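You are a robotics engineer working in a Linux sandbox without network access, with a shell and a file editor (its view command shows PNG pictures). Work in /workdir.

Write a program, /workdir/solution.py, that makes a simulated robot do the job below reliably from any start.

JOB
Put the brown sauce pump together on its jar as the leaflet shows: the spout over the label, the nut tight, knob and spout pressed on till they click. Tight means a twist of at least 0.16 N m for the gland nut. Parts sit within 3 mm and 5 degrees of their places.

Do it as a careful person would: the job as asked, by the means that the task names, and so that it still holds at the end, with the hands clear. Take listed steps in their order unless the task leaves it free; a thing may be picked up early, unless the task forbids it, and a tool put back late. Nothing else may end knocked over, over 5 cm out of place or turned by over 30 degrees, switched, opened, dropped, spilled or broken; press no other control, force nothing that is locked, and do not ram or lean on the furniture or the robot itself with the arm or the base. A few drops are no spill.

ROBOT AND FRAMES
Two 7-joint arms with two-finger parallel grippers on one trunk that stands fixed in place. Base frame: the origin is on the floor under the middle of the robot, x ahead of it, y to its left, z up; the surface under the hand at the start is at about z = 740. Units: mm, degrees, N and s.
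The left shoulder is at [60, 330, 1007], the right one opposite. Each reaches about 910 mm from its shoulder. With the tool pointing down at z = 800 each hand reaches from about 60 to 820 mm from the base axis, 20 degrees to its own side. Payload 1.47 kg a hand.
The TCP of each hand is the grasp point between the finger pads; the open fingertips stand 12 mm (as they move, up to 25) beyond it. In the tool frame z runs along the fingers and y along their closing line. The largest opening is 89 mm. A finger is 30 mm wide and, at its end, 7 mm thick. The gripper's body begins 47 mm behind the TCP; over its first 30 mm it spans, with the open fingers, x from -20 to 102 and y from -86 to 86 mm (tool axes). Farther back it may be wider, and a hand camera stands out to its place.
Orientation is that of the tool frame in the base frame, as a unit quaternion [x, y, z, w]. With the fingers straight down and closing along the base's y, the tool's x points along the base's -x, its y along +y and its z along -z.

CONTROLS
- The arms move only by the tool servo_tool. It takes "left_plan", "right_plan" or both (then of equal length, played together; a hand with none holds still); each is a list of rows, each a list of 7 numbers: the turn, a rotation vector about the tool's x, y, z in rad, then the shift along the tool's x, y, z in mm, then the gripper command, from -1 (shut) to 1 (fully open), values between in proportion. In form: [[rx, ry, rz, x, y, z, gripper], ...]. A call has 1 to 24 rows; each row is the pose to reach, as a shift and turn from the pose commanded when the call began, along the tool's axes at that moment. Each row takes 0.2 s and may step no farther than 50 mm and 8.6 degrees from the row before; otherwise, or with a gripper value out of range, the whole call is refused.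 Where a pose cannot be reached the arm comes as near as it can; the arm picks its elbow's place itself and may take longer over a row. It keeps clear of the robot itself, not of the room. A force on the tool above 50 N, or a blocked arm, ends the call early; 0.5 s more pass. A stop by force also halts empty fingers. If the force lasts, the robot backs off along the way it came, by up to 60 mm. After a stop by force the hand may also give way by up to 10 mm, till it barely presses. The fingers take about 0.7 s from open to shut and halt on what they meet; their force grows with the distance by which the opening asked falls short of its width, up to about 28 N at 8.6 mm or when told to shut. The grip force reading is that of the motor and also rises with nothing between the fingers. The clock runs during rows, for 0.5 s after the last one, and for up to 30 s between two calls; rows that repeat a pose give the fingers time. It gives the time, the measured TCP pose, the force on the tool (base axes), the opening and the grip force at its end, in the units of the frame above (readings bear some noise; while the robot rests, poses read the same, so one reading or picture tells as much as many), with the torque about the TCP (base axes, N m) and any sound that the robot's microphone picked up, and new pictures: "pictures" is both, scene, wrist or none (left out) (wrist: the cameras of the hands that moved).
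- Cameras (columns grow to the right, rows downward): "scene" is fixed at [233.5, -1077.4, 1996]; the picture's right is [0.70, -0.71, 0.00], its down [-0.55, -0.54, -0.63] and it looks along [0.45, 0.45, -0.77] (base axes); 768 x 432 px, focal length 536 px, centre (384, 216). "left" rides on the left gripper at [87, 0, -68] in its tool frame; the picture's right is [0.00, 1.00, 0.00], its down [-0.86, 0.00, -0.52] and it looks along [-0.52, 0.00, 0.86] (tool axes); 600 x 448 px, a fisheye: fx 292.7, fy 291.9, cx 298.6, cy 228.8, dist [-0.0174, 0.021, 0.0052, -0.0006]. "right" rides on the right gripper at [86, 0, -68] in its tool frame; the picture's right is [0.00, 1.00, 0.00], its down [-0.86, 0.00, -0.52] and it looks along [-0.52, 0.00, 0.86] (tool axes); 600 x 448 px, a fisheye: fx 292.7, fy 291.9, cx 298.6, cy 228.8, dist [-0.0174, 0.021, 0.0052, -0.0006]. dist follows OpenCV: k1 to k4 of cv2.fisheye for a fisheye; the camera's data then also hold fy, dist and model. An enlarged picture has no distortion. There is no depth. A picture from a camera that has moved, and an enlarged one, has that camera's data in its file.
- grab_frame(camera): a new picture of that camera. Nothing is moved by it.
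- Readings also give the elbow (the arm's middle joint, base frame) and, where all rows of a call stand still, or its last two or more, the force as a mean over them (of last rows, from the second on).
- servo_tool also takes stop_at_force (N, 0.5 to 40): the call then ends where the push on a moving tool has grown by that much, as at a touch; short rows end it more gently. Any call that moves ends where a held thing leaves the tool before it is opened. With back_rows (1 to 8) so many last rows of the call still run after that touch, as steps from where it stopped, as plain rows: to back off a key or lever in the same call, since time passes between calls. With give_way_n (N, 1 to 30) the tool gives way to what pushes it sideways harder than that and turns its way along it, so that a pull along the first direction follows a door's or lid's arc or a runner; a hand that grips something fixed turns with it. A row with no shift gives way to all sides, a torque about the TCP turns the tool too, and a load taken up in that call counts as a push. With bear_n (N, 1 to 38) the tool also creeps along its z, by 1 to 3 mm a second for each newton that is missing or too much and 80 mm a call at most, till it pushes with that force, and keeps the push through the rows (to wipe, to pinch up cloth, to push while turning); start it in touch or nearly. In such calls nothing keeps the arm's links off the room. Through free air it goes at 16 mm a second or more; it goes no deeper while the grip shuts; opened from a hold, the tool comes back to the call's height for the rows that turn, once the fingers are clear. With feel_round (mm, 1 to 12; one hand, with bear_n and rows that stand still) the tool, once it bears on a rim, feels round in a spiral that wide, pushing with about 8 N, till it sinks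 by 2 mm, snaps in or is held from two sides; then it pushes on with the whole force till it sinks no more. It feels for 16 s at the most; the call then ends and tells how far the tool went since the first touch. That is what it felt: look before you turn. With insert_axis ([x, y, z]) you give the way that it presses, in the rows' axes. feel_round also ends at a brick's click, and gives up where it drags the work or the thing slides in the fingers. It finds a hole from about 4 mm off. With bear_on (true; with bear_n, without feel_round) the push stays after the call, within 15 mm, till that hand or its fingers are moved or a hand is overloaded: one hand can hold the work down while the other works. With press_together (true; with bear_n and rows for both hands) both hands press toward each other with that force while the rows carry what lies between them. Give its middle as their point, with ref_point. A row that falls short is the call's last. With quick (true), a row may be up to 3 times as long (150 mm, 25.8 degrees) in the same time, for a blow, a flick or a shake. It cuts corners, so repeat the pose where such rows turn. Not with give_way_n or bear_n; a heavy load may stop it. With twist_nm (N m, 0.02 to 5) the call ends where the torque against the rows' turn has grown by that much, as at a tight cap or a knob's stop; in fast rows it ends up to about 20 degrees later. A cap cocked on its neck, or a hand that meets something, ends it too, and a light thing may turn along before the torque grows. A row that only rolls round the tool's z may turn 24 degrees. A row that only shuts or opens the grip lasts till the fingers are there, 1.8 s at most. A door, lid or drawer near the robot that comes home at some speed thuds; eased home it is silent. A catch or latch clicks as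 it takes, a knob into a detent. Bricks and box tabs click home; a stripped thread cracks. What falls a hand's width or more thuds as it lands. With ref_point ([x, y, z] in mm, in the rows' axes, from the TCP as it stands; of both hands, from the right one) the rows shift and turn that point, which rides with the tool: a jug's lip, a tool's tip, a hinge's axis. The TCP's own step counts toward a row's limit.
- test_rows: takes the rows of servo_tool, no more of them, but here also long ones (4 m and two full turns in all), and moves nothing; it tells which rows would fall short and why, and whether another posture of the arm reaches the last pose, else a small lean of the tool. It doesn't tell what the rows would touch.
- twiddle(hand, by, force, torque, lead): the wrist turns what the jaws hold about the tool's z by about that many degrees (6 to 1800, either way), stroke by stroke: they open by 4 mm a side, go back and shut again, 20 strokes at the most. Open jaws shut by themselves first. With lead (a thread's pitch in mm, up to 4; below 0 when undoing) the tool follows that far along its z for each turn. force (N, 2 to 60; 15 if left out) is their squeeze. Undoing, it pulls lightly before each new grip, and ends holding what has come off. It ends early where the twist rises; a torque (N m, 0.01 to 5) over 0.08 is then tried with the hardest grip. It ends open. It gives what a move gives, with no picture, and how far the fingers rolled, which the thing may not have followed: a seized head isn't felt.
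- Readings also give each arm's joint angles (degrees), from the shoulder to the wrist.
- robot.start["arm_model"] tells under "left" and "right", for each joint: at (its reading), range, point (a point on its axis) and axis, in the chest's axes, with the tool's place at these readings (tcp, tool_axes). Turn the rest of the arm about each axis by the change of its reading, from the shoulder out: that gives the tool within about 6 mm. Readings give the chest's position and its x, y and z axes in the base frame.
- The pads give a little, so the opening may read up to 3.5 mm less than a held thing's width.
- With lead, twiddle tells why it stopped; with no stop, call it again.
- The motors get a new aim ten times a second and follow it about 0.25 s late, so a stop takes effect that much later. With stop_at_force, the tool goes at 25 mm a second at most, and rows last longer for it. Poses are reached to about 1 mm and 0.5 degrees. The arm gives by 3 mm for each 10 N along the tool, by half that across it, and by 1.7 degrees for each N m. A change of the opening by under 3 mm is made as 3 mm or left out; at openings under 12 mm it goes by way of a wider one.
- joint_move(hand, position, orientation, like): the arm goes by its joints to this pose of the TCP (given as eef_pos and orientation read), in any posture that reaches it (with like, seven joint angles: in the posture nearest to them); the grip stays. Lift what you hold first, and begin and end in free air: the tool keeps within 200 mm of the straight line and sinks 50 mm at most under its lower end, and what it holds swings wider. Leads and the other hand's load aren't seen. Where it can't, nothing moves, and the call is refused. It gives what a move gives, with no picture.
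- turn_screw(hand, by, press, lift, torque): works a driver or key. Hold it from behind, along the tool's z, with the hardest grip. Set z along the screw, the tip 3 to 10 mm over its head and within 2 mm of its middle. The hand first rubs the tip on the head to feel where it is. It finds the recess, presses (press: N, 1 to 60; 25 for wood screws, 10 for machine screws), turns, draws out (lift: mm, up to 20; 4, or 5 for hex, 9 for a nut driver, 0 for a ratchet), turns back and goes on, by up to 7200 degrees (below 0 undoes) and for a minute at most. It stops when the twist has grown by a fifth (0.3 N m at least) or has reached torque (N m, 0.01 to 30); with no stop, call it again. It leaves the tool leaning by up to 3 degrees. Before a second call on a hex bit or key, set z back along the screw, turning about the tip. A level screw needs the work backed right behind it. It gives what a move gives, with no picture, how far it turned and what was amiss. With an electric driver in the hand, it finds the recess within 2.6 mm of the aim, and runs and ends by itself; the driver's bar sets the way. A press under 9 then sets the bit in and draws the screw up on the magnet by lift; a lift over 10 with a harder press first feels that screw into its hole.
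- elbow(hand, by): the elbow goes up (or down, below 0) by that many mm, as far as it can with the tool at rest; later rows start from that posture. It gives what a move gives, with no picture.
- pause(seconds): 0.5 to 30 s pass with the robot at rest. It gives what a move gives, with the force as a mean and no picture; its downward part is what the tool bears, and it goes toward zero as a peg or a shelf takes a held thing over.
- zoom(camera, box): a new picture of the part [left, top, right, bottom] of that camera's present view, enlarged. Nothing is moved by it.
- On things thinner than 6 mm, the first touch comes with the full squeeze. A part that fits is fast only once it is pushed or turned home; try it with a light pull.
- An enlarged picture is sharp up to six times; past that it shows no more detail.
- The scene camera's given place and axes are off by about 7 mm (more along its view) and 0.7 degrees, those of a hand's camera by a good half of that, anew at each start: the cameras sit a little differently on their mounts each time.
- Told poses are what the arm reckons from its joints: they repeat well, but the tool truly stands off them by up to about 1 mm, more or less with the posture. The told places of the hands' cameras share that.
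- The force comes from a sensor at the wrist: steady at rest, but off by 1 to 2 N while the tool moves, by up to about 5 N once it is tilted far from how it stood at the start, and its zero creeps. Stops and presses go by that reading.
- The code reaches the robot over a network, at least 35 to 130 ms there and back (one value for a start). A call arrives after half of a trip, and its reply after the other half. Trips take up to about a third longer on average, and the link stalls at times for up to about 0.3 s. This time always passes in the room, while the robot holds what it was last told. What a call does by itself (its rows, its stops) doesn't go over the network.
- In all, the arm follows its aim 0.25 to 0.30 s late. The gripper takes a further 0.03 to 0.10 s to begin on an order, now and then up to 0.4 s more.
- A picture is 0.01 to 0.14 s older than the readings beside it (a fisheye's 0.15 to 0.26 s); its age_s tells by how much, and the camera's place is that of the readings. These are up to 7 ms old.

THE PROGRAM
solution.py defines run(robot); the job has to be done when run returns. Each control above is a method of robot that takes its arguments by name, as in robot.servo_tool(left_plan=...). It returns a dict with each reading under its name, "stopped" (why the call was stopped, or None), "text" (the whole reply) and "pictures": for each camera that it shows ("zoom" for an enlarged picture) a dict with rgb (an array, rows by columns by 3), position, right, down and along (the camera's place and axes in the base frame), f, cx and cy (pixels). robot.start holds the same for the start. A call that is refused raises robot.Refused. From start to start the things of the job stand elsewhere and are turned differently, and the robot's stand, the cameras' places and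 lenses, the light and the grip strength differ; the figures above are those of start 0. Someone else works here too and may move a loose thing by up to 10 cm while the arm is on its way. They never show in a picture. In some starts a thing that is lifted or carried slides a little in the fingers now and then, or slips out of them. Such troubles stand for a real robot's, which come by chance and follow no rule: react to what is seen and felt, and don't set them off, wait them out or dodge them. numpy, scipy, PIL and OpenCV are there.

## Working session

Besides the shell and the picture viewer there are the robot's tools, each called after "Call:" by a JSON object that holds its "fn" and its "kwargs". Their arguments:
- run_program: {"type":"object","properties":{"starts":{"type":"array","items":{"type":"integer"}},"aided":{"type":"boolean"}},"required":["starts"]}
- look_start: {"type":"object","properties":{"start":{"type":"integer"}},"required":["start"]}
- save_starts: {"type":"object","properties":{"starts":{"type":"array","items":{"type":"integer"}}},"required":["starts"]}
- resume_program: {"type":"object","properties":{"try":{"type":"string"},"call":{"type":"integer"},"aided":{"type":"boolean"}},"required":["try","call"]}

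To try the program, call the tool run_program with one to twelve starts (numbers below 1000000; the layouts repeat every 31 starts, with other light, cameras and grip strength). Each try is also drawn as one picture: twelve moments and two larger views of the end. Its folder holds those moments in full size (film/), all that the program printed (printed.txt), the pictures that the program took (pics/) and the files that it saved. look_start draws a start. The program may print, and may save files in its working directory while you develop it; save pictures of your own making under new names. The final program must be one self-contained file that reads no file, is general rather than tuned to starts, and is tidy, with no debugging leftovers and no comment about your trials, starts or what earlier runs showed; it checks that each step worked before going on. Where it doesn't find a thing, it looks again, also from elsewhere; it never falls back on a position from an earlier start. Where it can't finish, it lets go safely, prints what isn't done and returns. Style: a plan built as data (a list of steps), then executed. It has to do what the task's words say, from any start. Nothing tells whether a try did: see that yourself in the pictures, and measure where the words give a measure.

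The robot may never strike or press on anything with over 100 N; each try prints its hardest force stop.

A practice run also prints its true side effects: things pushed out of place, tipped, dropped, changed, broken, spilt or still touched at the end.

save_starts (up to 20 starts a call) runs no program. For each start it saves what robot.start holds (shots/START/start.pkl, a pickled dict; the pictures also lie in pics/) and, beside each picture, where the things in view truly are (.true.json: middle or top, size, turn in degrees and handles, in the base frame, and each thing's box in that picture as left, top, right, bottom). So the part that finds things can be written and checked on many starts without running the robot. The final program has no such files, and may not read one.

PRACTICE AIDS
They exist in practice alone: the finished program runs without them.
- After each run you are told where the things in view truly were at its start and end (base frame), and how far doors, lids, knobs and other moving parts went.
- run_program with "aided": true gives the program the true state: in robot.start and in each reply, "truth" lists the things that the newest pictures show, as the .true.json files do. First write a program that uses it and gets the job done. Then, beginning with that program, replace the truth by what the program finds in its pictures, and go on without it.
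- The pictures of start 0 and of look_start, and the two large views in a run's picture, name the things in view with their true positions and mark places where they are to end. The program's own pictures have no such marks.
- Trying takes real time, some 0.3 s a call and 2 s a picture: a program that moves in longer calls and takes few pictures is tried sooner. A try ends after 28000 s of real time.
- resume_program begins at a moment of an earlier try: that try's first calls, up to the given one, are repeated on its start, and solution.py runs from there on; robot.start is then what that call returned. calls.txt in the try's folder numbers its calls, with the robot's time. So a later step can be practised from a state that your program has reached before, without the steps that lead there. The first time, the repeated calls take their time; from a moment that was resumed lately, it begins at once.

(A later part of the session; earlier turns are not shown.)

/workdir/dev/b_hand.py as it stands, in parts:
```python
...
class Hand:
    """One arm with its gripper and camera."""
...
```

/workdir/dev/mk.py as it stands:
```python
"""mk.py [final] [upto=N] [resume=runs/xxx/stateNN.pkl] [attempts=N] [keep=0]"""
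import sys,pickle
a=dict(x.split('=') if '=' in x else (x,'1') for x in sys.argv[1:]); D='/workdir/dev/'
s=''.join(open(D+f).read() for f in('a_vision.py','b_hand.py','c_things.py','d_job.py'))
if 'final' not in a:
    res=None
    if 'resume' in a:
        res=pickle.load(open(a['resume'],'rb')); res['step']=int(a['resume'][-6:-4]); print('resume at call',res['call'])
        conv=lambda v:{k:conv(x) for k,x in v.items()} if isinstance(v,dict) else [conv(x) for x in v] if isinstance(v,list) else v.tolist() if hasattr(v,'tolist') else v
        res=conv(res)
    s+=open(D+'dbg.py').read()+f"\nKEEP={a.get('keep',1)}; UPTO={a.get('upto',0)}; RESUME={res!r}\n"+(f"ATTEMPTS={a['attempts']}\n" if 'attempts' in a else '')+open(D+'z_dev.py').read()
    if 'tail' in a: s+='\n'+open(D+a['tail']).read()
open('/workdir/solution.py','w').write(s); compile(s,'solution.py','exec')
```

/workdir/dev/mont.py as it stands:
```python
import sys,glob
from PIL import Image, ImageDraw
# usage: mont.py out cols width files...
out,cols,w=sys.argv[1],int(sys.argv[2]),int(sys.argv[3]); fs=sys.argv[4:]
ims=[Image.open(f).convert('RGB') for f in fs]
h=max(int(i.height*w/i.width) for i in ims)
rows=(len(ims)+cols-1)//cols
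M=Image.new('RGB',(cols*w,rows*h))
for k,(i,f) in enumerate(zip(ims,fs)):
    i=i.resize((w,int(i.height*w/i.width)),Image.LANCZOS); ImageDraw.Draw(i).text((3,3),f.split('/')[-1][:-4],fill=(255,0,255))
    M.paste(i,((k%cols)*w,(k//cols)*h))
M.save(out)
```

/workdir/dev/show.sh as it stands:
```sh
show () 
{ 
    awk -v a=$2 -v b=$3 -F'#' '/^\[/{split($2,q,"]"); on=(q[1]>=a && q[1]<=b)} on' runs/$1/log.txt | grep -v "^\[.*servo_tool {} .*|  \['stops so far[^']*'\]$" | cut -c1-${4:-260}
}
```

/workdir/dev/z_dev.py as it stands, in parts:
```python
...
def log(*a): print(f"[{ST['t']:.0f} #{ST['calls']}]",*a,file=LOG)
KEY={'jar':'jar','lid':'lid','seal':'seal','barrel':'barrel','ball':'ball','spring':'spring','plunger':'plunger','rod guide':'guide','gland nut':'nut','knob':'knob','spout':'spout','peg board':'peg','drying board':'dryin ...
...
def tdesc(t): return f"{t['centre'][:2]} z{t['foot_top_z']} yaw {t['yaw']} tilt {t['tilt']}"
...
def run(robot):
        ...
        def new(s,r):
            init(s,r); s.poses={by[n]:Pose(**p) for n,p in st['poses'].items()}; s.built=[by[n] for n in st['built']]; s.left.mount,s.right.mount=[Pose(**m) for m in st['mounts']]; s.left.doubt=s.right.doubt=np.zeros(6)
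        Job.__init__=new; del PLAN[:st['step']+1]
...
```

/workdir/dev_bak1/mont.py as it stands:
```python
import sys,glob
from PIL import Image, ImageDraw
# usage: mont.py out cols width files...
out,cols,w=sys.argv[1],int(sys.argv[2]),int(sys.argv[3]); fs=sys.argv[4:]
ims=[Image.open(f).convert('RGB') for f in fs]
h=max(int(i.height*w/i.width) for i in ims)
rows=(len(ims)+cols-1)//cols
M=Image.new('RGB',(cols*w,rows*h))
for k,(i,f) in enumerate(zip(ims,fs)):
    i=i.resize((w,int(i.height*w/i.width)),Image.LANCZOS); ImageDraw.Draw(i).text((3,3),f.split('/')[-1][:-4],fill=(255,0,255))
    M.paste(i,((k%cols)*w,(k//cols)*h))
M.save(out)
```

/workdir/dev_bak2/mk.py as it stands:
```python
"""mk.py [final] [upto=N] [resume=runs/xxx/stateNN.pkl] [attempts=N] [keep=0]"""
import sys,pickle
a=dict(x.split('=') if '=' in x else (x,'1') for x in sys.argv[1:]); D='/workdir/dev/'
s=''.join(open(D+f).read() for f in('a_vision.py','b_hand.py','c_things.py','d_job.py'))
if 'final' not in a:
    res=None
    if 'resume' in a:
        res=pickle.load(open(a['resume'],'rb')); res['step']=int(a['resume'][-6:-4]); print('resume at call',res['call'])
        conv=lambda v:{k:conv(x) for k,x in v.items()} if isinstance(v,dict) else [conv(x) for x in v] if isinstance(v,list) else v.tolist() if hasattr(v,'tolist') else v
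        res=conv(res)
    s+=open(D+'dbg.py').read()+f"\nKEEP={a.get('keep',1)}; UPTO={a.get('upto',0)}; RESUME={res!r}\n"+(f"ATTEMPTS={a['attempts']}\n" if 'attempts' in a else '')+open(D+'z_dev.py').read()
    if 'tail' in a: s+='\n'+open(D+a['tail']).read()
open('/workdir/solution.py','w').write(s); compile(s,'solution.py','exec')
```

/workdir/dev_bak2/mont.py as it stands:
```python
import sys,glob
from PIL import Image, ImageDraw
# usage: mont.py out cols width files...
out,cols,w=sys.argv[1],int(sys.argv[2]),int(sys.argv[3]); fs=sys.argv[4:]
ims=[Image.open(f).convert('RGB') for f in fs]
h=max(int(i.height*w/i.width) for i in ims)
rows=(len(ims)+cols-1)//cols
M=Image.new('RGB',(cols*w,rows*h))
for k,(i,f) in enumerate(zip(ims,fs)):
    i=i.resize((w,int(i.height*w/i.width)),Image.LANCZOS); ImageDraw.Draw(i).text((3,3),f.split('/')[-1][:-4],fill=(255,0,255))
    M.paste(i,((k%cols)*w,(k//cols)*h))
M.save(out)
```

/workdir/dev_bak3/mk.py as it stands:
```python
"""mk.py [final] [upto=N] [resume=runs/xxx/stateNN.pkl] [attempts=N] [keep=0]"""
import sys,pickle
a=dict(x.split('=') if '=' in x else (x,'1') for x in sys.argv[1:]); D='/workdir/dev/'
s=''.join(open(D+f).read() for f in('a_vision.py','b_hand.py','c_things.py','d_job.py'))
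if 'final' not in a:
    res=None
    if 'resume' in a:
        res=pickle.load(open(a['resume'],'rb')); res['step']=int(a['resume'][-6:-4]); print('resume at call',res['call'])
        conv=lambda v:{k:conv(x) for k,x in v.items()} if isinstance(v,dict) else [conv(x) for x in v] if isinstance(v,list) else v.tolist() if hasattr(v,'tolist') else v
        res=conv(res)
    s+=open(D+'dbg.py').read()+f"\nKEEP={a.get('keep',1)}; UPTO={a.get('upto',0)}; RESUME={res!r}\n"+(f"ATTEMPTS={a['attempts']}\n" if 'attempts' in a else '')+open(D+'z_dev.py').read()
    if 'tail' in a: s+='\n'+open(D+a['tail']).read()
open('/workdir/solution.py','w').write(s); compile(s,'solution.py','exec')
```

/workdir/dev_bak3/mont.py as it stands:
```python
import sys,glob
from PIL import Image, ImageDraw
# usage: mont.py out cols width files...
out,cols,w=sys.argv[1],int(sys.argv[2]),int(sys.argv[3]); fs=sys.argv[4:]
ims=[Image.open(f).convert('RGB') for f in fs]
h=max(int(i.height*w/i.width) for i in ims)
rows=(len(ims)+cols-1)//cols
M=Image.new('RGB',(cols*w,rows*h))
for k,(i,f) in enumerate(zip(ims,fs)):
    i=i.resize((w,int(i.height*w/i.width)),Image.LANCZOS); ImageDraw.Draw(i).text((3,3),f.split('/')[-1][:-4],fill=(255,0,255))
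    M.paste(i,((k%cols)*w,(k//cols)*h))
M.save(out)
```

```bash
cd /workdir; . dev/show.sh; show 043_start96 84 112 230; echo ...; show 043_start96 268 345 230; ls runs/043_start96 | grep -E "v0(09|1)"
```

```text
[134 #84]    v9 recognise lid sup 0.86 n 487 p [705.3 329.5 760.4] yaw -90.1 d [0.5 0.2 0.4] [ 0.   0.  -0.1] TRUE [705.0, 330.0] z[760.0, 788.0] yaw -90.0 tilt 0
[134 #84]    v9 recognise lid sup 0.29 n 486 p [705.  334.4 760.5] yaw -82.8 d [ 0.2 -0.9  0.5] [ 0.   0.  -0.8] TRUE [705.0, 330.0] z[760.0, 788.0] yaw -90.0 tilt 0
[140 #88]    open_to 0 -> w 39.6 sq 23.4 p [727.5 329.5 798.2] F [ 0.6  0.2 -0.1]
[140 #88]    close_on left lid w 39.6 yaw 25 lean 0 reach 53 err [ 0.2  0.  -0.6] F [ 0.6  0.2 -0.1] J [  10.   51.  -16.   71.   14.   60. -162.]
[155 #94]    v10 see_held lid sup 0.35 n 425 p [20.   9.2 38.3] yaw 114.7 d [-0.2 -0.1  0.5] [-0.  -1.3 -0.3] TRUE [394.0, 145.0] z[863.0, 919.0] yaw -89.0 tilt 10
[155 #94]    v10 see_held lid sup 0.49 n 429 p [17.6  9.6 40.3] yaw 115.0 d [-2.6  0.3  2.5] [-0.4 -4.5 -0.1] TRUE [394.0, 145.0] z[863.0, 919.0] yaw -89.0 tilt 10
[155 #94]    v10 see_held lid sup 0.49 n 431 p [17.4  9.2 40.7] yaw 114.6 d [-0.7 -0.2  1.2] [ 0.8  0.3 -0.5] TRUE [394.0, 145.0] z[863.0, 919.0] yaw -89.0 tilt 10
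[155 #94]    v10 see_held lid sup 0.48 n 429 p [17.6  9.6 40.3] yaw 114.9 d [-4.4  0.3  4.3] [-0.3 -9.3 -0.1] TRUE [394.0, 145.0] z[863.0, 919.0] yaw -89.0 tilt 10
[155 #94]    v10 see_held lid sup 0.60 n 431 p [17.3  8.9 42.8] yaw 114.1 d [-2.8 -0.5  1. ] [ 0.1 -7.6 -1.1] TRUE [394.0, 145.0] z[863.0, 919.0] yaw -89.0 tilt 10
[155 #94]    v10 see_held lid sup 0.80 n 432 p [17.   9.2 41.7] yaw 114.2 d [-1.1 -0.2 -1.7] [-0.2 -4.8 -1.2] TRUE [394.0, 145.0] z[863.0, 919.0] yaw -89.0 tilt 10
[155 #94]    v10 see_held lid sup 0.42 n 428 p [18.   9.4 40.7] yaw 114.7 d [-4.   0.   0.7] [ 0.7 -7.9 -0.3] TRUE [394.0, 145.0] z[863.0, 919.0] yaw -89.0 tilt 10
[155 #94]    v10 see_held lid sup 0.40 n 425 p [18.3  8.9 46.6] yaw 114.8 d [-1.8 -0.4  0.8] [-0.8 -3.7 -0.3] TRUE [394.0, 145.0] z[863.0, 919.0] yaw -89.0 tilt 10
[155 #94]    v10 see_held lid sup 0.61 n 431 p [17.3  8.9 42.8] yaw 114.1 d [-0.7 -0.4 -4.7] [ 0.1 -2.6 -1.1] TRUE [394.0, 145.0] z[863.0, 919.0] yaw -89.0 tilt 10
[155 #94]    v10 see_held lid sup 0.41 n 427 p [18.9  9.1 44.8] yaw 115.1 d [-3.2 -0.2  0.8] [ 0.4 -4.4  0. ] TRUE [394.0, 145.0] z[863.0, 919.0] yaw -89.0 tilt 10
[157 #96]    v11 recognise jar sup 0.92 n 187 p [393.8  34.9 739.7] yaw -90.6 d [ 0.4  0.2 -1. ] [ 0.   0.  -0.1] TRUE [393.0, 35.0] z[740.0, 835.0] yaw -91.0 tilt 0
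[157 #96]    v11 recognise jar sup 0.73 n 187 p [389.   35.5 740.5] yaw -90.6 d [ 0.1 -0.7 -0.2] [ 0.   0.  -0.1] TRUE [393.0, 35.0] z[740.0, 835.0] yaw -91.0 tilt 0
[168 #106]      . touch [419.2, 35.8, 874.2] F [-0.2, 0.5, -1.9] 
...
[311 #268]      . touch [422.1, 37.4, 873.9] F [-0.1, 0.2, -2.5] 
[312 #269] !! SETBACK the lid does not go in
[312 #270]   WORLD lid [705.0, 330.0] z[760.0, 788.0] yaw -90.0 tilt 0 -> [397.0, 33.0] z[835.0, 863.0] yaw -82.0 tilt 0
[316 #272] == lay the lid on the jar
[321 #275]    v12 see_held lid sup 0.39 n 430 p [18.6  8.9 41.7] yaw 112.8 d [ 1.6 -0.3 -0.1] [ 0.   0.3 -1.4] TRUE [394.0, 142.0] z[878.0, 907.0] yaw -82.0 tilt 0
[321 #275]    v12 see_held lid sup 0.41 n 433 p [17.9  8.5 42.3] yaw 112.3 d [ 0.9 -0.7  0.6] [ 0.6 -0.1 -1.9] TRUE [394.0, 142.0] z[878.0, 907.0] yaw -82.0 tilt 0
[321 #275]    v12 see_held lid sup 0.41 n 433 p [17.9  8.5 42.4] yaw 112.3 d [ 3.2 -0.7 -0.7] [ 0.6  4.8 -1.8] TRUE [394.0, 142.0] z[878.0, 907.0] yaw -82.0 tilt 0
[321 #275]    v12 see_held lid sup 0.41 n 432 p [18.1  8.4 42.2] yaw 112.1 d [-1.2 -0.8  2.1] [ 0.5 -5.  -2.1] TRUE [394.0, 142.0] z[878.0, 907.0] yaw -82.0 tilt 0
[321 #275]    v12 see_held lid sup 0.45 n 433 p [18.3  7.6 42.4] yaw 109.9 d [ 1.9 -1.7 -3.3] [ 1.1 -0.  -4.1] TRUE [394.0, 142.0] z[878.0, 907.0] yaw -82.0 tilt 0
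[321 #275]    v12 see_held lid sup 0.47 n 432 p [18.4  7.5 42.3] yaw 109.5 d [ 4.5 -1.8 -4.7] [ 1.3  5.  -4.5] TRUE [394.0, 142.0] z[878.0, 907.0] yaw -82.0 tilt 0
[321 #275]    v12 see_held lid sup 0.45 n 432 p [18.7  7.7 42.1] yaw 109.9 d [ 0.1 -1.6 -2. ] [ 0.8 -4.7 -4.2] TRUE [394.0, 142.0] z[878.0, 907.0] yaw -82.0 tilt 0
[321 #275]    v12 see_held lid sup 0.31 n 434 p [16.   8.  46.6] yaw 110.4 d [ 0.3 -1.3 -3. ] [ 1.1 -0.6 -3.7] TRUE [394.0, 142.0] z[878.0, 907.0] yaw -82.0 tilt 0
[321 #275]    v12 see_held lid sup 0.30 n 436 p [14.8  8.  48. ] yaw 111.1 d [ 1.6 -1.2 -3. ] [ 0.9 -0.1 -3.4] TRUE [394.0, 142.0] z[878.0, 907.0] yaw -82.0 tilt 0
[321 #275]    v12 see_held lid sup 0.34 n 430 p [19.1  7.7 43. ] yaw 109.5 d [ 1.2 -1.6 -5.1] [ 0.5 -2.2 -4.5] TRUE [394.0, 142.0] z[878.0, 907.0] yaw -82.0 tilt 0
[321 #275] !! SETBACK the lid does not sit in the fingers as it was taken
[321 #276]   WORLD lid [397.0, 33.0] z[835.0, 863.0] yaw -82.0 tilt 0 -> [394.0, 142.0] z[878.0, 907.0] yaw -82.0 tilt 0
[337 #281]      . touch [339.7, 219.7, 779.1] F [-0.2, 0.3, -2.5] 
[337 #281]    let_go foot [314.4 215.6 740.9] F [-0.2  0.3 -2.5]
[338 #282]    open_to 56 -> w 56.4 sq 0.0 p [339.9 219.6 779.2] F [-0.1  0.3 -0.6]
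[341 #284] == lay the lid on the jar
[346 #287]    sweep drying board 120 0.6s [('0.60', [657.0, 350.0, 740.0], -90)] TRUE [660.0, 350.0] z[740.0, 768.0] yaw -90.0 tilt 0
[346 #287]    v13 see_board drying sup 1.00 n 320 p [660.  349.2 740. ] yaw -90.1 d [ 2.7 -1.1  0. ] [ 0.   0.  -0.1] TRUE [660.0, 350.0] z[740.0, 768.0] yaw -90.0 tilt 0
[354 #291]    sweep peg board 120 0.6s [('0.51', [615.0, -163.0, 740.0], -93)] TRUE [613.0, -166.0] z[740.0, 782.0] yaw -93.0 tilt 0
[354 #291]    v14 see_board peg sup 0.94 n 324 p [ 613.5 -166.1  740. ] yaw -92.4 d [-1.2 -2.8  0. ] [0.  0.  0.6] TRUE [613.0, -166.0] z[740.0, 782.0] yaw -93.0 tilt 0
[362 #295]    v15 recognise jar sup 0.87 n 227 p [393.2  34.8 740.8] yaw -90.6 d [-0.6 -0.1  1.1] [0. 0. 0.] TRUE [393.0, 35.0] z[740.0, 835.0] yaw -91.0 tilt 0
[362 #295]    v15 recognise jar sup 0.74 n 227 p [393.1  39.4 741.2] yaw -90.4 d [ 0.9 -0.   1.5] [0.  0.  0.2] TRUE [393.0, 35.0] z[740.0, 835.0] yaw -91.0 tilt 0
[380 #308]    sweep lid 15 0.2s [('0.24', [321.0, 209.0, 741.0], -84), ('0.22', [316.0, 206.0, 741.0], -84), ('0.21', [326.0, 209.0, 744.0], -82), ('0.21', [330.0, 203.0, 744.0], -77)] TRUE [315.0, 212.0] z[740.0, 768.0] yaw -75.0
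[380 #308]    examine v16 lid at [307. 210. 755.] -> OK [314.9 211.7 754. ] tilt 0 sup 0.74 n 1939 TRUE [315.0, 212.0, 754.0] tilt 0 7s
[399 #318]    open_to 0 -> w 39.6 sq 23.7 p [336.2 217.1 778.4] F [-0.3 -0.3 -0.2]
[399 #318]    close_on left lid w 39.6 yaw 40 lean 0 reach 423 err [ 0.  -0.4  0. ] F [-0.3 -0.3 -0.2] J [  22.   -8.    0.  164.   -1.   24. -117.]
[410 #323]    v17 see_held lid sup 0.35 n 425 p [19.3  9.3 38.7] yaw 113.8 d [-0.6 -0.2  0.4] [-0.  -1.1 -0.9] TRUE [394.0, 145.0] z[861.0, 920.0] yaw -89.0 tilt 11
[410 #323]    v17 see_held lid sup 0.42 n 428 p [17.4  9.4 41.4] yaw 114.6 d [-2.5 -0.1  3. ] [ 0.7 -3.8 -0.1] TRUE [394.0, 145.0] z[861.0, 920.0] yaw -89.0 tilt 11
[410 #323]    v17 see_held lid sup 0.48 n 430 p [17.   9.5 40.8] yaw 114.6 d [-0.8  0.   0.8] [-0.  -0.3 -0.1] TRUE [394.0, 145.0] z[861.0, 920.0] yaw -89.0 tilt 11
[410 #323]    v17 see_held lid sup 0.49 n 429 p [17.2  9.5 40.7] yaw 114.6 d [-4.7  0.1  4.2] [ -0.3 -10.   -0.1] TRUE [394.0, 145.0] z[861.0, 920.0] yaw -89.0 tilt 11
[410 #323]    v17 see_held lid sup 0.61 n 431 p [16.8  8.8 43.2] yaw 113.8 d [-3.1 -0.6  0.9] [ 0.  -8.3 -1. ] TRUE [394.0, 145.0] z[861.0, 920.0] yaw -89.0 tilt 11
[410 #323]    v17 see_held lid sup 0.78 n 432 p [16.5  9.2 42.1] yaw 114.0 d [-1.4 -0.3 -1.9] [-0.3 -5.7 -1.1] TRUE [394.0, 145.0] z[861.0, 920.0] yaw -89.0 tilt 11
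[410 #323]    v17 see_held lid sup 0.42 n 428 p [17.5  9.4 41.3] yaw 114.5 d [-4.5 -0.1  0.9] [ 0.7 -8.7 -0.2] TRUE [394.0, 145.0] z[861.0, 920.0] yaw -89.0 tilt 11
[410 #323]    v17 see_held lid sup 0.40 n 428 p [17.9  8.5 48. ] yaw 114.4 d [-2.1 -0.9  1.7] [ 0.7 -2.9 -0.2] TRUE [394.0, 145.0] z[861.0, 920.0] yaw -89.0 tilt 11
[410 #323]    v17 see_held lid sup 0.63 n 431 p [16.9  8.9 43.2] yaw 113.8 d [-1.  -0.6 -4.8] [-0.1 -3.2 -1. ] TRUE [394.0, 145.0] z[861.0, 920.0] yaw -89.0 tilt 11
[410 #323]    v17 see_held lid sup 0.38 n 427 p [18.2  9.3 45.4] yaw 115.2 d [-3.7 -0.1  0.9] [ 0.1 -4.8  0.6] TRUE [394.0, 145.0] z[861.0, 920.0] yaw -89.0 tilt 11
[412 #325]    v18 recognise jar sup 0.87 n 196 p [393.7  34.7 739.9] yaw -90.6 d [ 0.6 -0.1 -0.8] [ 0.  0. -0.] TRUE [393.0, 35.0] z[740.0, 835.0] yaw -91.0 tilt 0
[412 #325]    v18 recognise jar sup 0.83 n 183 p [393.8  38.8 739.9] yaw -90.6 d [-0.9 -0.5 -0.9] [ 0.  0. -0.] TRUE [393.0, 35.0] z[740.0, 835.0] yaw -91.0 tilt 0
[424 #333]      . touch [419.2, 36.5, 867.7] F [0.4, -0.2, -2.3] 
[424 #333]    enter probe [0.2 0.5 0. ] mouth [393.7  34.7 834.9] foot [393.8  35.4 829.2] F [ 0.4 -0.2 -2.3]
[425 #334]      . touch [419.1, 36.5, 867.7] F [0.7, -0.3, -2.7] 
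[425 #334]    let_go foot [393.8  35.4 829.1] F [ 0.7 -0.3 -2.7]
[426 #335]    open_to 56 -> w 56.0 sq 0.0 p [419.2  36.5 867.8] F [-0.3 -0.1 -0.1]
[429 #339]    v19 confirm lid sup 0.80 n 482 p [393.6  34.7 826.9] yaw -89.2 d [-0.2  0.   0. ] [0.  0.  1.4] TRUE [394.0, 35.0] z[827.0, 855.0] yaw -89.0 tilt 0
[429 #340]   WORLD lid [394.0, 142.0] z[878.0, 907.0] yaw -82.0 tilt 0 -> [394.0, 35.0] z[827.0, 855.0] yaw -89.0 tilt 0
[429 #340] == put the seal in the neck
[438 #344]    v20 recognise seal sup 0.99 n 195 p [516.1 -92.1 760. ] yaw -92.4 d [ 0.6 -0.1  0. ] [0. 0. 0.] TRUE [516.0, -92.0] z[760.0, 771.0] yaw -93.0 tilt 0
[438 #344]    v20 recognise seal sup 0.99 n 195 p [516.1 -92.1 760. ] yaw -92.4 d [-2.4 -1.1  0. ] [0. 0. 0.] TRUE [516.0, -92.0] z[760.0, 771.0] yaw -93.0 tilt 0
v009_lid_recognise.jpg
v010_lid_see_held.jpg
v011_jar_recognise.jpg
v012_lid_see_held.jpg
v013_drying_see_board.jpg
v014_peg_see_board.jpg
v015_jar_recognise.jpg
v016_lid_examine.jpg
v017_lid_see_held.jpg
v018_jar_recognise.jpg
v019_lid_confirm.jpg
```

```bash
cd /workdir; . dev/show.sh; show 043_start96 104 200 150 | head -30; show 043_start80 465 560 150 | head -14;  show 043_start80 828 870 230 | grep -v "recognise\|see_board\|sweep"; python3 dev/mont.py /tmp/m.png 3 500 runs/043_start80/v057_spout_see_held.jpg runs/043_start80/v060_spout_see_held.jpg runs/043_start80/v062_lid_see_host.jpg runs/043_start96/v010_lid_see_held.jpg runs/043_start96/v012_lid_see_held.jpg runs/043_start80/v079_spout_examine.jpg
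```

```text
[168 #106]      . touch [419.2, 35.8, 874.2] F [-0.2, 0.5, -1.9] 
[176 #115]      . touch [418.6, 35.3, 874.2] F [-0.3, 0.4, -1.9] 
[179 #118]      . touch [420.2, 37.0, 873.9] F [-0.1, 0.0, -2.1] 
[186 #127]      . touch [419.5, 34.4, 874.2] F [-0.1, 0.2, -1.8] 
[193 #134]      . touch [418.5, 37.1, 874.3] F [0.0, 0.3, -2.4] 
[196 #137]      . touch [420.0, 35.5, 874.0] F [-0.1, 0.1, -2.4] 
[199 #140]      . touch [419.7, 37.4, 874.1] F [0.0, 0.2, -2.2] 
[206 #148]      . touch [417.4, 35.1, 874.0] F [-0.1, 0.2, -2.4] 
[209 #152]      . touch [421.1, 36.4, 874.0] F [0.1, 0.4, -2.3] 
[217 #161]      . touch [418.0, 34.5, 873.9] F [-0.3, 0.2, -2.0] 
[225 #170]      . touch [417.2, 36.8, 873.9] F [-0.1, 0.2, -2.3] 
[233 #179]      . touch [421.2, 36.0, 874.0] F [-0.5, 0.0, -2.2] 
[235 #182]      . touch [420.5, 37.7, 873.7] F [0.0, 0.4, -2.4] 
[239 #186]      . touch [420.0, 34.6, 873.9] F [-0.3, 0.2, -2.6] 
[247 #195]      . touch [417.9, 37.6, 874.1] F [-0.2, 0.2, -2.1] 
[739 #465]      . touch [336.9, 64.1, 928.5] F [0.5, -0.3, -0.3] 
[748 #474]      . touch [337.0, 63.8, 928.5] F [0.5, -0.5, 0.1] 
[753 #478]      . touch [335.6, 64.2, 927.4] F [0.4, -0.4, -0.2] 
[761 #486]      . touch [336.6, 64.4, 927.7] F [-0.2, -0.5, -0.3] 
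[770 #495]      . touch [336.2, 62.9, 927.5] F [0.3, -0.3, -0.2] 
[773 #498]      . touch [336.3, 64.5, 927.6] F [0.0, -0.5, 0.2] 
[781 #505]      . touch [335.9, 63.8, 927.7] F [0.0, -0.3, -0.2] 
[790 #514]      . touch [337.8, 64.1, 927.8] F [-0.1, -0.7, -0.1] 
[795 #519]      . touch [335.5, 63.7, 927.6] F [0.2, -0.3, -0.4] 
[804 #528]      . touch [337.8, 64.6, 927.8] F [-0.2, -0.5, -0.1] 
[808 #532]      . touch [337.7, 63.8, 927.6] F [0.0, -0.6, -0.4] 
[818 #541]      . touch [336.1, 64.8, 927.6] F [0.2, -0.5, -0.5] 
[826 #550]      . touch [335.1, 63.6, 927.5] F [0.3, -0.5, -0.3] 
[835 #559]      . touch [336.8, 65.8, 927.8] F [0.2, -0.6, -0.5] 
[1115 #828] !! SETBACK the spout does not go in
[1143 #837]      . touch [340.5, -280.3, 817.4] F [0.5, -0.7, -0.2] 
[1143 #837]    let_go foot [ 342.2 -281.1  739. ] F [ 0.5 -0.7 -0.2]
[1144 #838]    open_to 28 -> w 28.1 sq 0.1 p [ 340.5 -280.3  817.4] F [ 0.5 -0.8 -0.6]
[1146 #839] == press the spout in
[1187 #864]    examine v66 spout at [ 365. -297.  777.] -> OK [ 369.2 -311.8  748.4] tilt 96 sup 0.65 n 1051 TRUE [370.0, -312.0, 748.0] tilt 96 15s
[1187 #864]    side_grip right yaw -255 hold [11.  -0.  20.4] lean -21 -> 75
```

View /tmp/m.png

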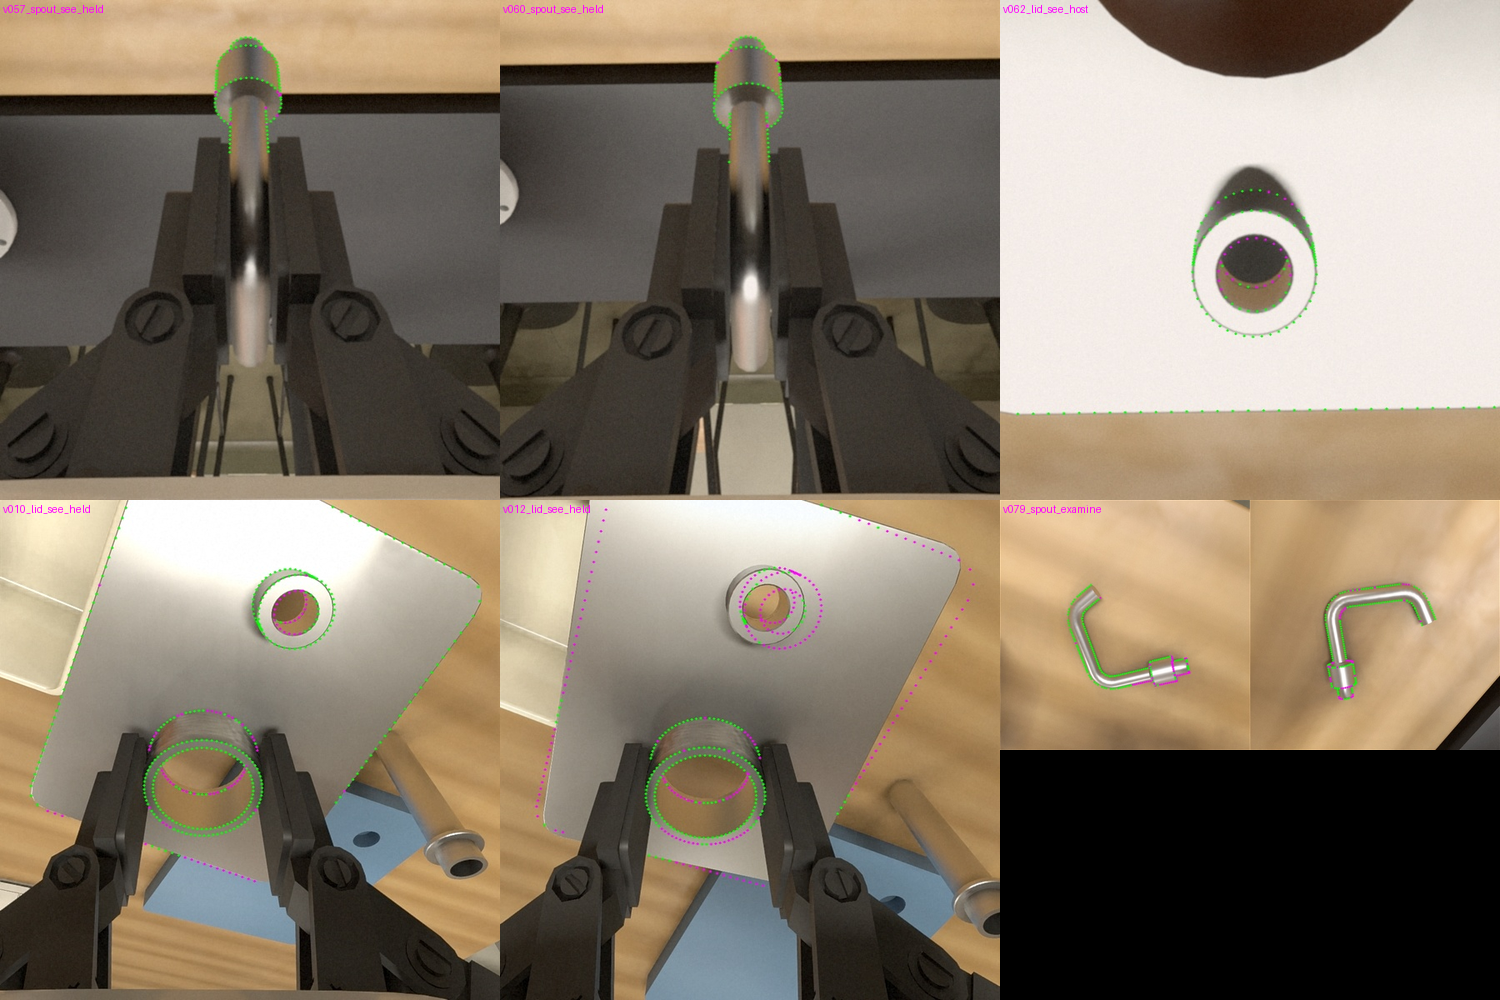

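```bash
cd /workdir; sed -i 's/s.left.doubt=s.right.doubt=np.zeros(6)/s.left.doubt=s.right.doubt=np.zeros(6); s.depth=s.poses[DRYING_BOARD].p[0]+np.array([-430.0,175.0])/' dev/z_dev.py
cat > dev/e30.py <<'EOF'
ATTEMPTS=1
PROBES=PROBES[:4]
_mv=Hand.move
def _move(s,*a,**k):
    r=_mv(s,*a,**k)
    if s.part:
        s.robot.grab_frame(camera='scene'); t=ST['T'].get(KEY[s.part.name])
        log('   MOVE',k,'tool',s.pose.p,'lean %.1f'%(180-s.pose.tilt),'F',s.force,'T',np.round(s.torque*1000),'model',(s.pose*s.hold).p,'tilt %.1f'%(s.pose*s.hold).tilt,'TRUE',tdesc(t) if t else '')
    return r
Hand.move=_move
EOF
python3 dev/mk.py keep=0 resume=runs/043_start80/state13.pkl tail=e30.py
```

```text
resume at call 439
```

Call:
{"fn": "resume_program", "kwargs": {"try": "043_start80", "call": 439, "aided": true}}

```text
start 80: the program ran to its end; ended at 774 s after 72 calls; force stops 0; side effects: none; picture: runs/044_start80/film.png
truly, at the start (base frame, mm): brown sauce jar middle [627.0, 107.0, 787.0], turned -127.0 degrees; sauce pump lid middle [655.0, 330.0, 774.0], turned -90.0 degrees; barrel seal middle [474.0, -70.0, 765.0], turned -88.0 degrees; pump barrel middle [379.0, 320.0, 797.0], turned 43.0 degrees; valve ball middle [520.0, 300.0, 774.0], turned -90.0 degrees; pump spring middle [579.0, -191.0, 790.0], turned -88.0 degrees; pump plunger middle [669.0, -187.0, 795.0], turned -88.0 degrees; rod guide middle [477.0, -140.0, 768.0], turned -88.0 degrees; gland nut middle [550.0, -87.0, 780.0], turned -88.0 degrees; plunger knob middle [485.0, -208.0, 774.0], turned -88.0 degrees; pump spout middle [638.0, -78.0, 784.0], turned -88.0 degrees; blue drying board middle [610.0, 350.0, 754.0], turned -90.0 degrees; blue peg board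 middle [577.0, -136.0, 761.0], turned -88.0 degrees
truly, at the end (base frame, mm): brown sauce jar middle [374.0, 64.0, 787.0], turned -90.0 degrees; sauce pump lid middle [375.0, 64.0, 841.0], turned -90.0 degrees; pump plunger middle [398.0, 63.0, 873.0], turned -88.0 degrees; gland nut middle [397.0, 64.0, 867.0], turned -87.0 degrees; plunger knob middle [398.0, 63.0, 925.0], turned -88.0 degrees; pump spout middle [260.0, -83.0, 773.0], turned 11.0 degrees; blue peg board middle [577.0, -136.0, 761.0], turned -88.0 degrees; blue drying board middle [610.0, 350.0, 754.0], turned -90.0 degrees
press the spout in: the spout does not go in
Not done: press the spout in; take the hands away
```

```bash
cd /workdir; grep -E "MOVE|touch|close_on|SETB" runs/044_start80/log.txt | cut -c1-250; grep see_held runs/044_start80/log.txt | cut -c1-180 | head -3
```

```text
[708 #9]    close_on right spout w 10.0 yaw -178 lean 9 reach 103 err [0.1 0.  0.1] F [ 0.2 -0.6 -0.4] J [24. 37.  0. 90. -5. 44. 25.]
[710 #11]    MOVE {'step': 8} tool [655.8 -78.3 859.2] lean 9.5 F [ 0.3 -0.6 -1. ] T [90. 10. 30.] model [671.4 -77.7 781.2] tilt 9.2 TRUE [634.0, -79.0] z[769.0, 858.0] yaw -88.0 tilt 9
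[725 #15]    MOVE {} tool [ 302.7   63.5 1000.6] lean 0.6 F [ 0.3 -0.3 -0.5] T [50. 30.  0.] model [306.   63.4 921.1] tilt 0.3 TRUE [275.0, 63.0] z[912.0, 1000.0] yaw -90.0 tilt 8
[732 #23]    MOVE {} tool [336.3  63.  954.8] lean 6.0 F [ 0.3 -0.5 -0.6] T [ 80.  40. -10.] model [336.2  63.5 876. ] tilt 0.3 TRUE [304.0, 63.0] z[874.0, 954.0] yaw -90.0 tilt 1
[734 #25]    MOVE {'step': 4, 'stop_at_force': 4} tool [336.6  63.5 936.9] lean 6.3 F [ 0.5 -0.6 -0.6] T [80. 70.  0.] model [336.   63.5 858.1] tilt 0.2 TRUE [304.0, 63.0] z[857.0, 936.0] yaw -90.0 tilt 1
[735 #27]    MOVE {'step': 10} tool [336.   62.9 932.7] lean 6.2 F [ 0.4 -0.4 -0.8] T [70. 60.  0.] model [335.6  63.  853.9] tilt 0.1 TRUE [304.0, 63.0] z[852.0, 932.0] yaw -90.0 tilt 1
[736 #29]    MOVE {} tool [337.1  63.6 932.6] lean 6.3 F [ 0.5 -0.5 -0.9] T [80. 60.  0.] model [336.5  63.7 853.8] tilt 0.2 TRUE [305.0, 64.0] z[852.0, 932.0] yaw -90.0 tilt 1
[737 #31]    MOVE {} tool [337.   63.6 932.5] lean 6.2 F [ 0.4 -0.4 -0.9] T [80. 60.  0.] model [336.6  63.7 853.7] tilt 0.1 TRUE [305.0, 64.0] z[852.0, 931.0] yaw -90.0 tilt 1
[738 #33]    MOVE {} tool [335.9  63.2 932.1] lean 6.3 F [ 0.4 -0.5 -1. ] T [90. 50. 10.] model [335.3  63.3 853.3] tilt 0.2 TRUE [304.0, 63.0] z[852.0, 931.0] yaw -90.0 tilt 1
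[739 #35]    MOVE {} tool [336.   63.3 932.2] lean 6.3 F [ 0.4 -0.5 -0.9] T [80. 70. 10.] model [335.4  63.4 853.4] tilt 0.2 TRUE [304.0, 63.0] z[852.0, 931.0] yaw -90.0 tilt 1
[740 #37]    MOVE {} tool [336.   64.2 932. ] lean 6.0 F [ 0.3 -0.4 -1. ] T [80. 50.  0.] model [335.9  63.8 853.2] tilt 0.3 TRUE [304.0, 64.0] z[852.0, 931.0] yaw -90.0 tilt 1
[741 #39]    MOVE {} tool [336.8  63.1 933.2] lean 6.0 F [ 0.4 -0.3 -0.8] T [60. 50.  0.] model [336.7  62.9 854.4] tilt 0.3 TRUE [305.0, 63.0] z[853.0, 932.0] yaw -90.0 tilt 1
[743 #40]      . touch [336.0, 63.6, 927.1] F [0.1, -0.3, -0.7] 
[743 #41]    MOVE {'step': 1.2, 'stop_at_force': 3} tool [336.   63.6 927.1] lean 6.1 F [ 0.1 -0.3 -0.7] T [90. 80.  0.] model [335.7  63.4 848.3] tilt 0.2 TRUE [304.0, 64.0] z[847.0, 926.0] yaw -90.0 tilt 1
[744 #43]    MOVE {} tool [337.2  63.7 933.8] lean 6.3 F [ 0.7 -0.6 -1. ] T [100. 100.   0.] model [336.6  64.  855. ] tilt 0.3 TRUE [307.0, 63.0] z[849.0, 934.0] yaw -90.0 tilt 5
[745 #45]    MOVE {'step': 10} tool [336.9  63.2 932.2] lean 6.1 F [ 0.5 -0.5 -1.2] T [80. 70.  0.] model [336.6  63.3 853.4] tilt 0.1 TRUE [307.0, 63.0] z[848.0, 933.0] yaw -90.0 tilt 5
[746 #47]    MOVE {} tool [336.9  63.3 932.4] lean 6.1 F [ 0.4 -0.6 -1. ] T [100.  70. -10.] model [336.6  63.4 853.6] tilt 0.1 TRUE [307.0, 63.0] z[848.0, 933.0] yaw -90.0 tilt 5
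[748 #48]      . touch [337.1, 63.1, 928.2] F [0.3, -0.4, -0.1] 
[748 #49]    MOVE {'step': 1.2, 'stop_at_force': 3} tool [337.1  63.1 928.2] lean 6.1 F [ 0.3 -0.4 -0.1] T [100.  30. -10.] model [336.8  63.2 849.4] tilt 0.1 TRUE [307.0, 63.0] z[844.0, 928.0] yaw -90.0 tilt 5
[749 #51]    MOVE {} tool [337.4  63.3 932.1] lean 6.2 F [ 0.2 -0.4 -1.3] T [60. 40. 10.] model [337.   63.4 853.3] tilt 0.1 TRUE [307.0, 63.0] z[848.0, 933.0] yaw -90.0 tilt 5
[750 #53]    MOVE {'step': 10} tool [335.4  63.4 932.2] lean 6.1 F [ 0.3 -0.3 -0.8] T [60. 50.  0.] model [335.1  63.5 853.4] tilt 0.1 TRUE [305.0, 63.0] z[848.0, 933.0] yaw -90.0 tilt 5
[751 #55]    MOVE {} tool [335.6  63.4 932.3] lean 6.1 F [ 0.4 -0.3 -1. ] T [60. 60.  0.] model [335.3  63.5 853.5] tilt 0.1 TRUE [305.0, 63.0] z[848.0, 933.0] yaw -90.0 tilt 5
[753 #56]      . touch [335.8, 63.4, 927.8] F [0.5, -0.3, -0.2] 
[753 #57]    MOVE {'step': 1.2, 'stop_at_force': 3} tool [335.8  63.4 927.8] lean 6.1 F [ 0.5 -0.3 -0.2] T [50. 60. 10.] model [335.5  63.5 849. ] tilt 0.1 TRUE [305.0, 64.0] z[844.0, 928.0] yaw -90.0 tilt 5
[754 #59]    MOVE {} tool [335.6  63.4 933. ] lean 6.1 F [ 0.3 -0.8 -1.2] T [120.  50.   0.] model [335.3  63.5 854.2] tilt 0.1 TRUE [305.0, 64.0] z[849.0, 933.0] yaw -90.0 tilt 5
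[755 #61]    MOVE {'step': 10} tool [336.7  64.2 932.6] lean 6.2 F [ 0.5 -0.5 -1.1] T [90. 70.  0.] model [336.3  64.3 853.8] tilt 0.1 TRUE [306.0, 64.0] z[848.0, 933.0] yaw -90.0 tilt 5
[757 #62]      . touch [336.3, 64.4, 927.8] F [0.4, -0.3, -0.2] 
[757 #63]    MOVE {'step': 1.2, 'stop_at_force': 3} tool [336.3  64.4 927.8] lean 6.2 F [ 0.4 -0.3 -0.2] T [70. 40.  0.] model [335.9  64.4 849. ] tilt 0.1 TRUE [306.0, 64.0] z[844.0, 928.0] yaw -90.0 tilt 5
[758 #65]    MOVE {} tool [337.5  63.4 932.3] lean 6.2 F [ 0.1 -0.4 -0.9] T [50. 20. 10.] model [337.1  63.4 853.5] tilt 0.1 TRUE [307.0, 63.0] z[848.0, 933.0] yaw -90.0 tilt 5
[758 #65] !! SETBACK the spout does not go in
[726 #17]    v2 see_held spout sup 0.66 n 98 p [ 5.  -0.1 79.4] yaw -90.0 d [ 2.6  0.  -0.1] [0.  1.9 0. ] TRUE [275.0, 63.0] z[912.0, 1000.0] yaw -90.0 tilt 8
[726 #17]    v2 see_held spout sup 0.89 n 99 p [ 8.1  0.  78.4] yaw -90.1 d [ 5.6  0.1 -1.1] [-0.1  6.4 -0. ] TRUE [275.0, 63.0] z[912.0, 1000.0] yaw -90.0 tilt 8
[726 #17]    v2 see_held spout sup 0.54 n 85 p [-6.5  0.4 76.1] yaw -90.2 d [-3.3  0.4 -3.3] [-0.5 -6.2 -0.3] TRUE [275.0, 63.0] z[912.0, 1000.0] yaw -90.0 tilt 8
```

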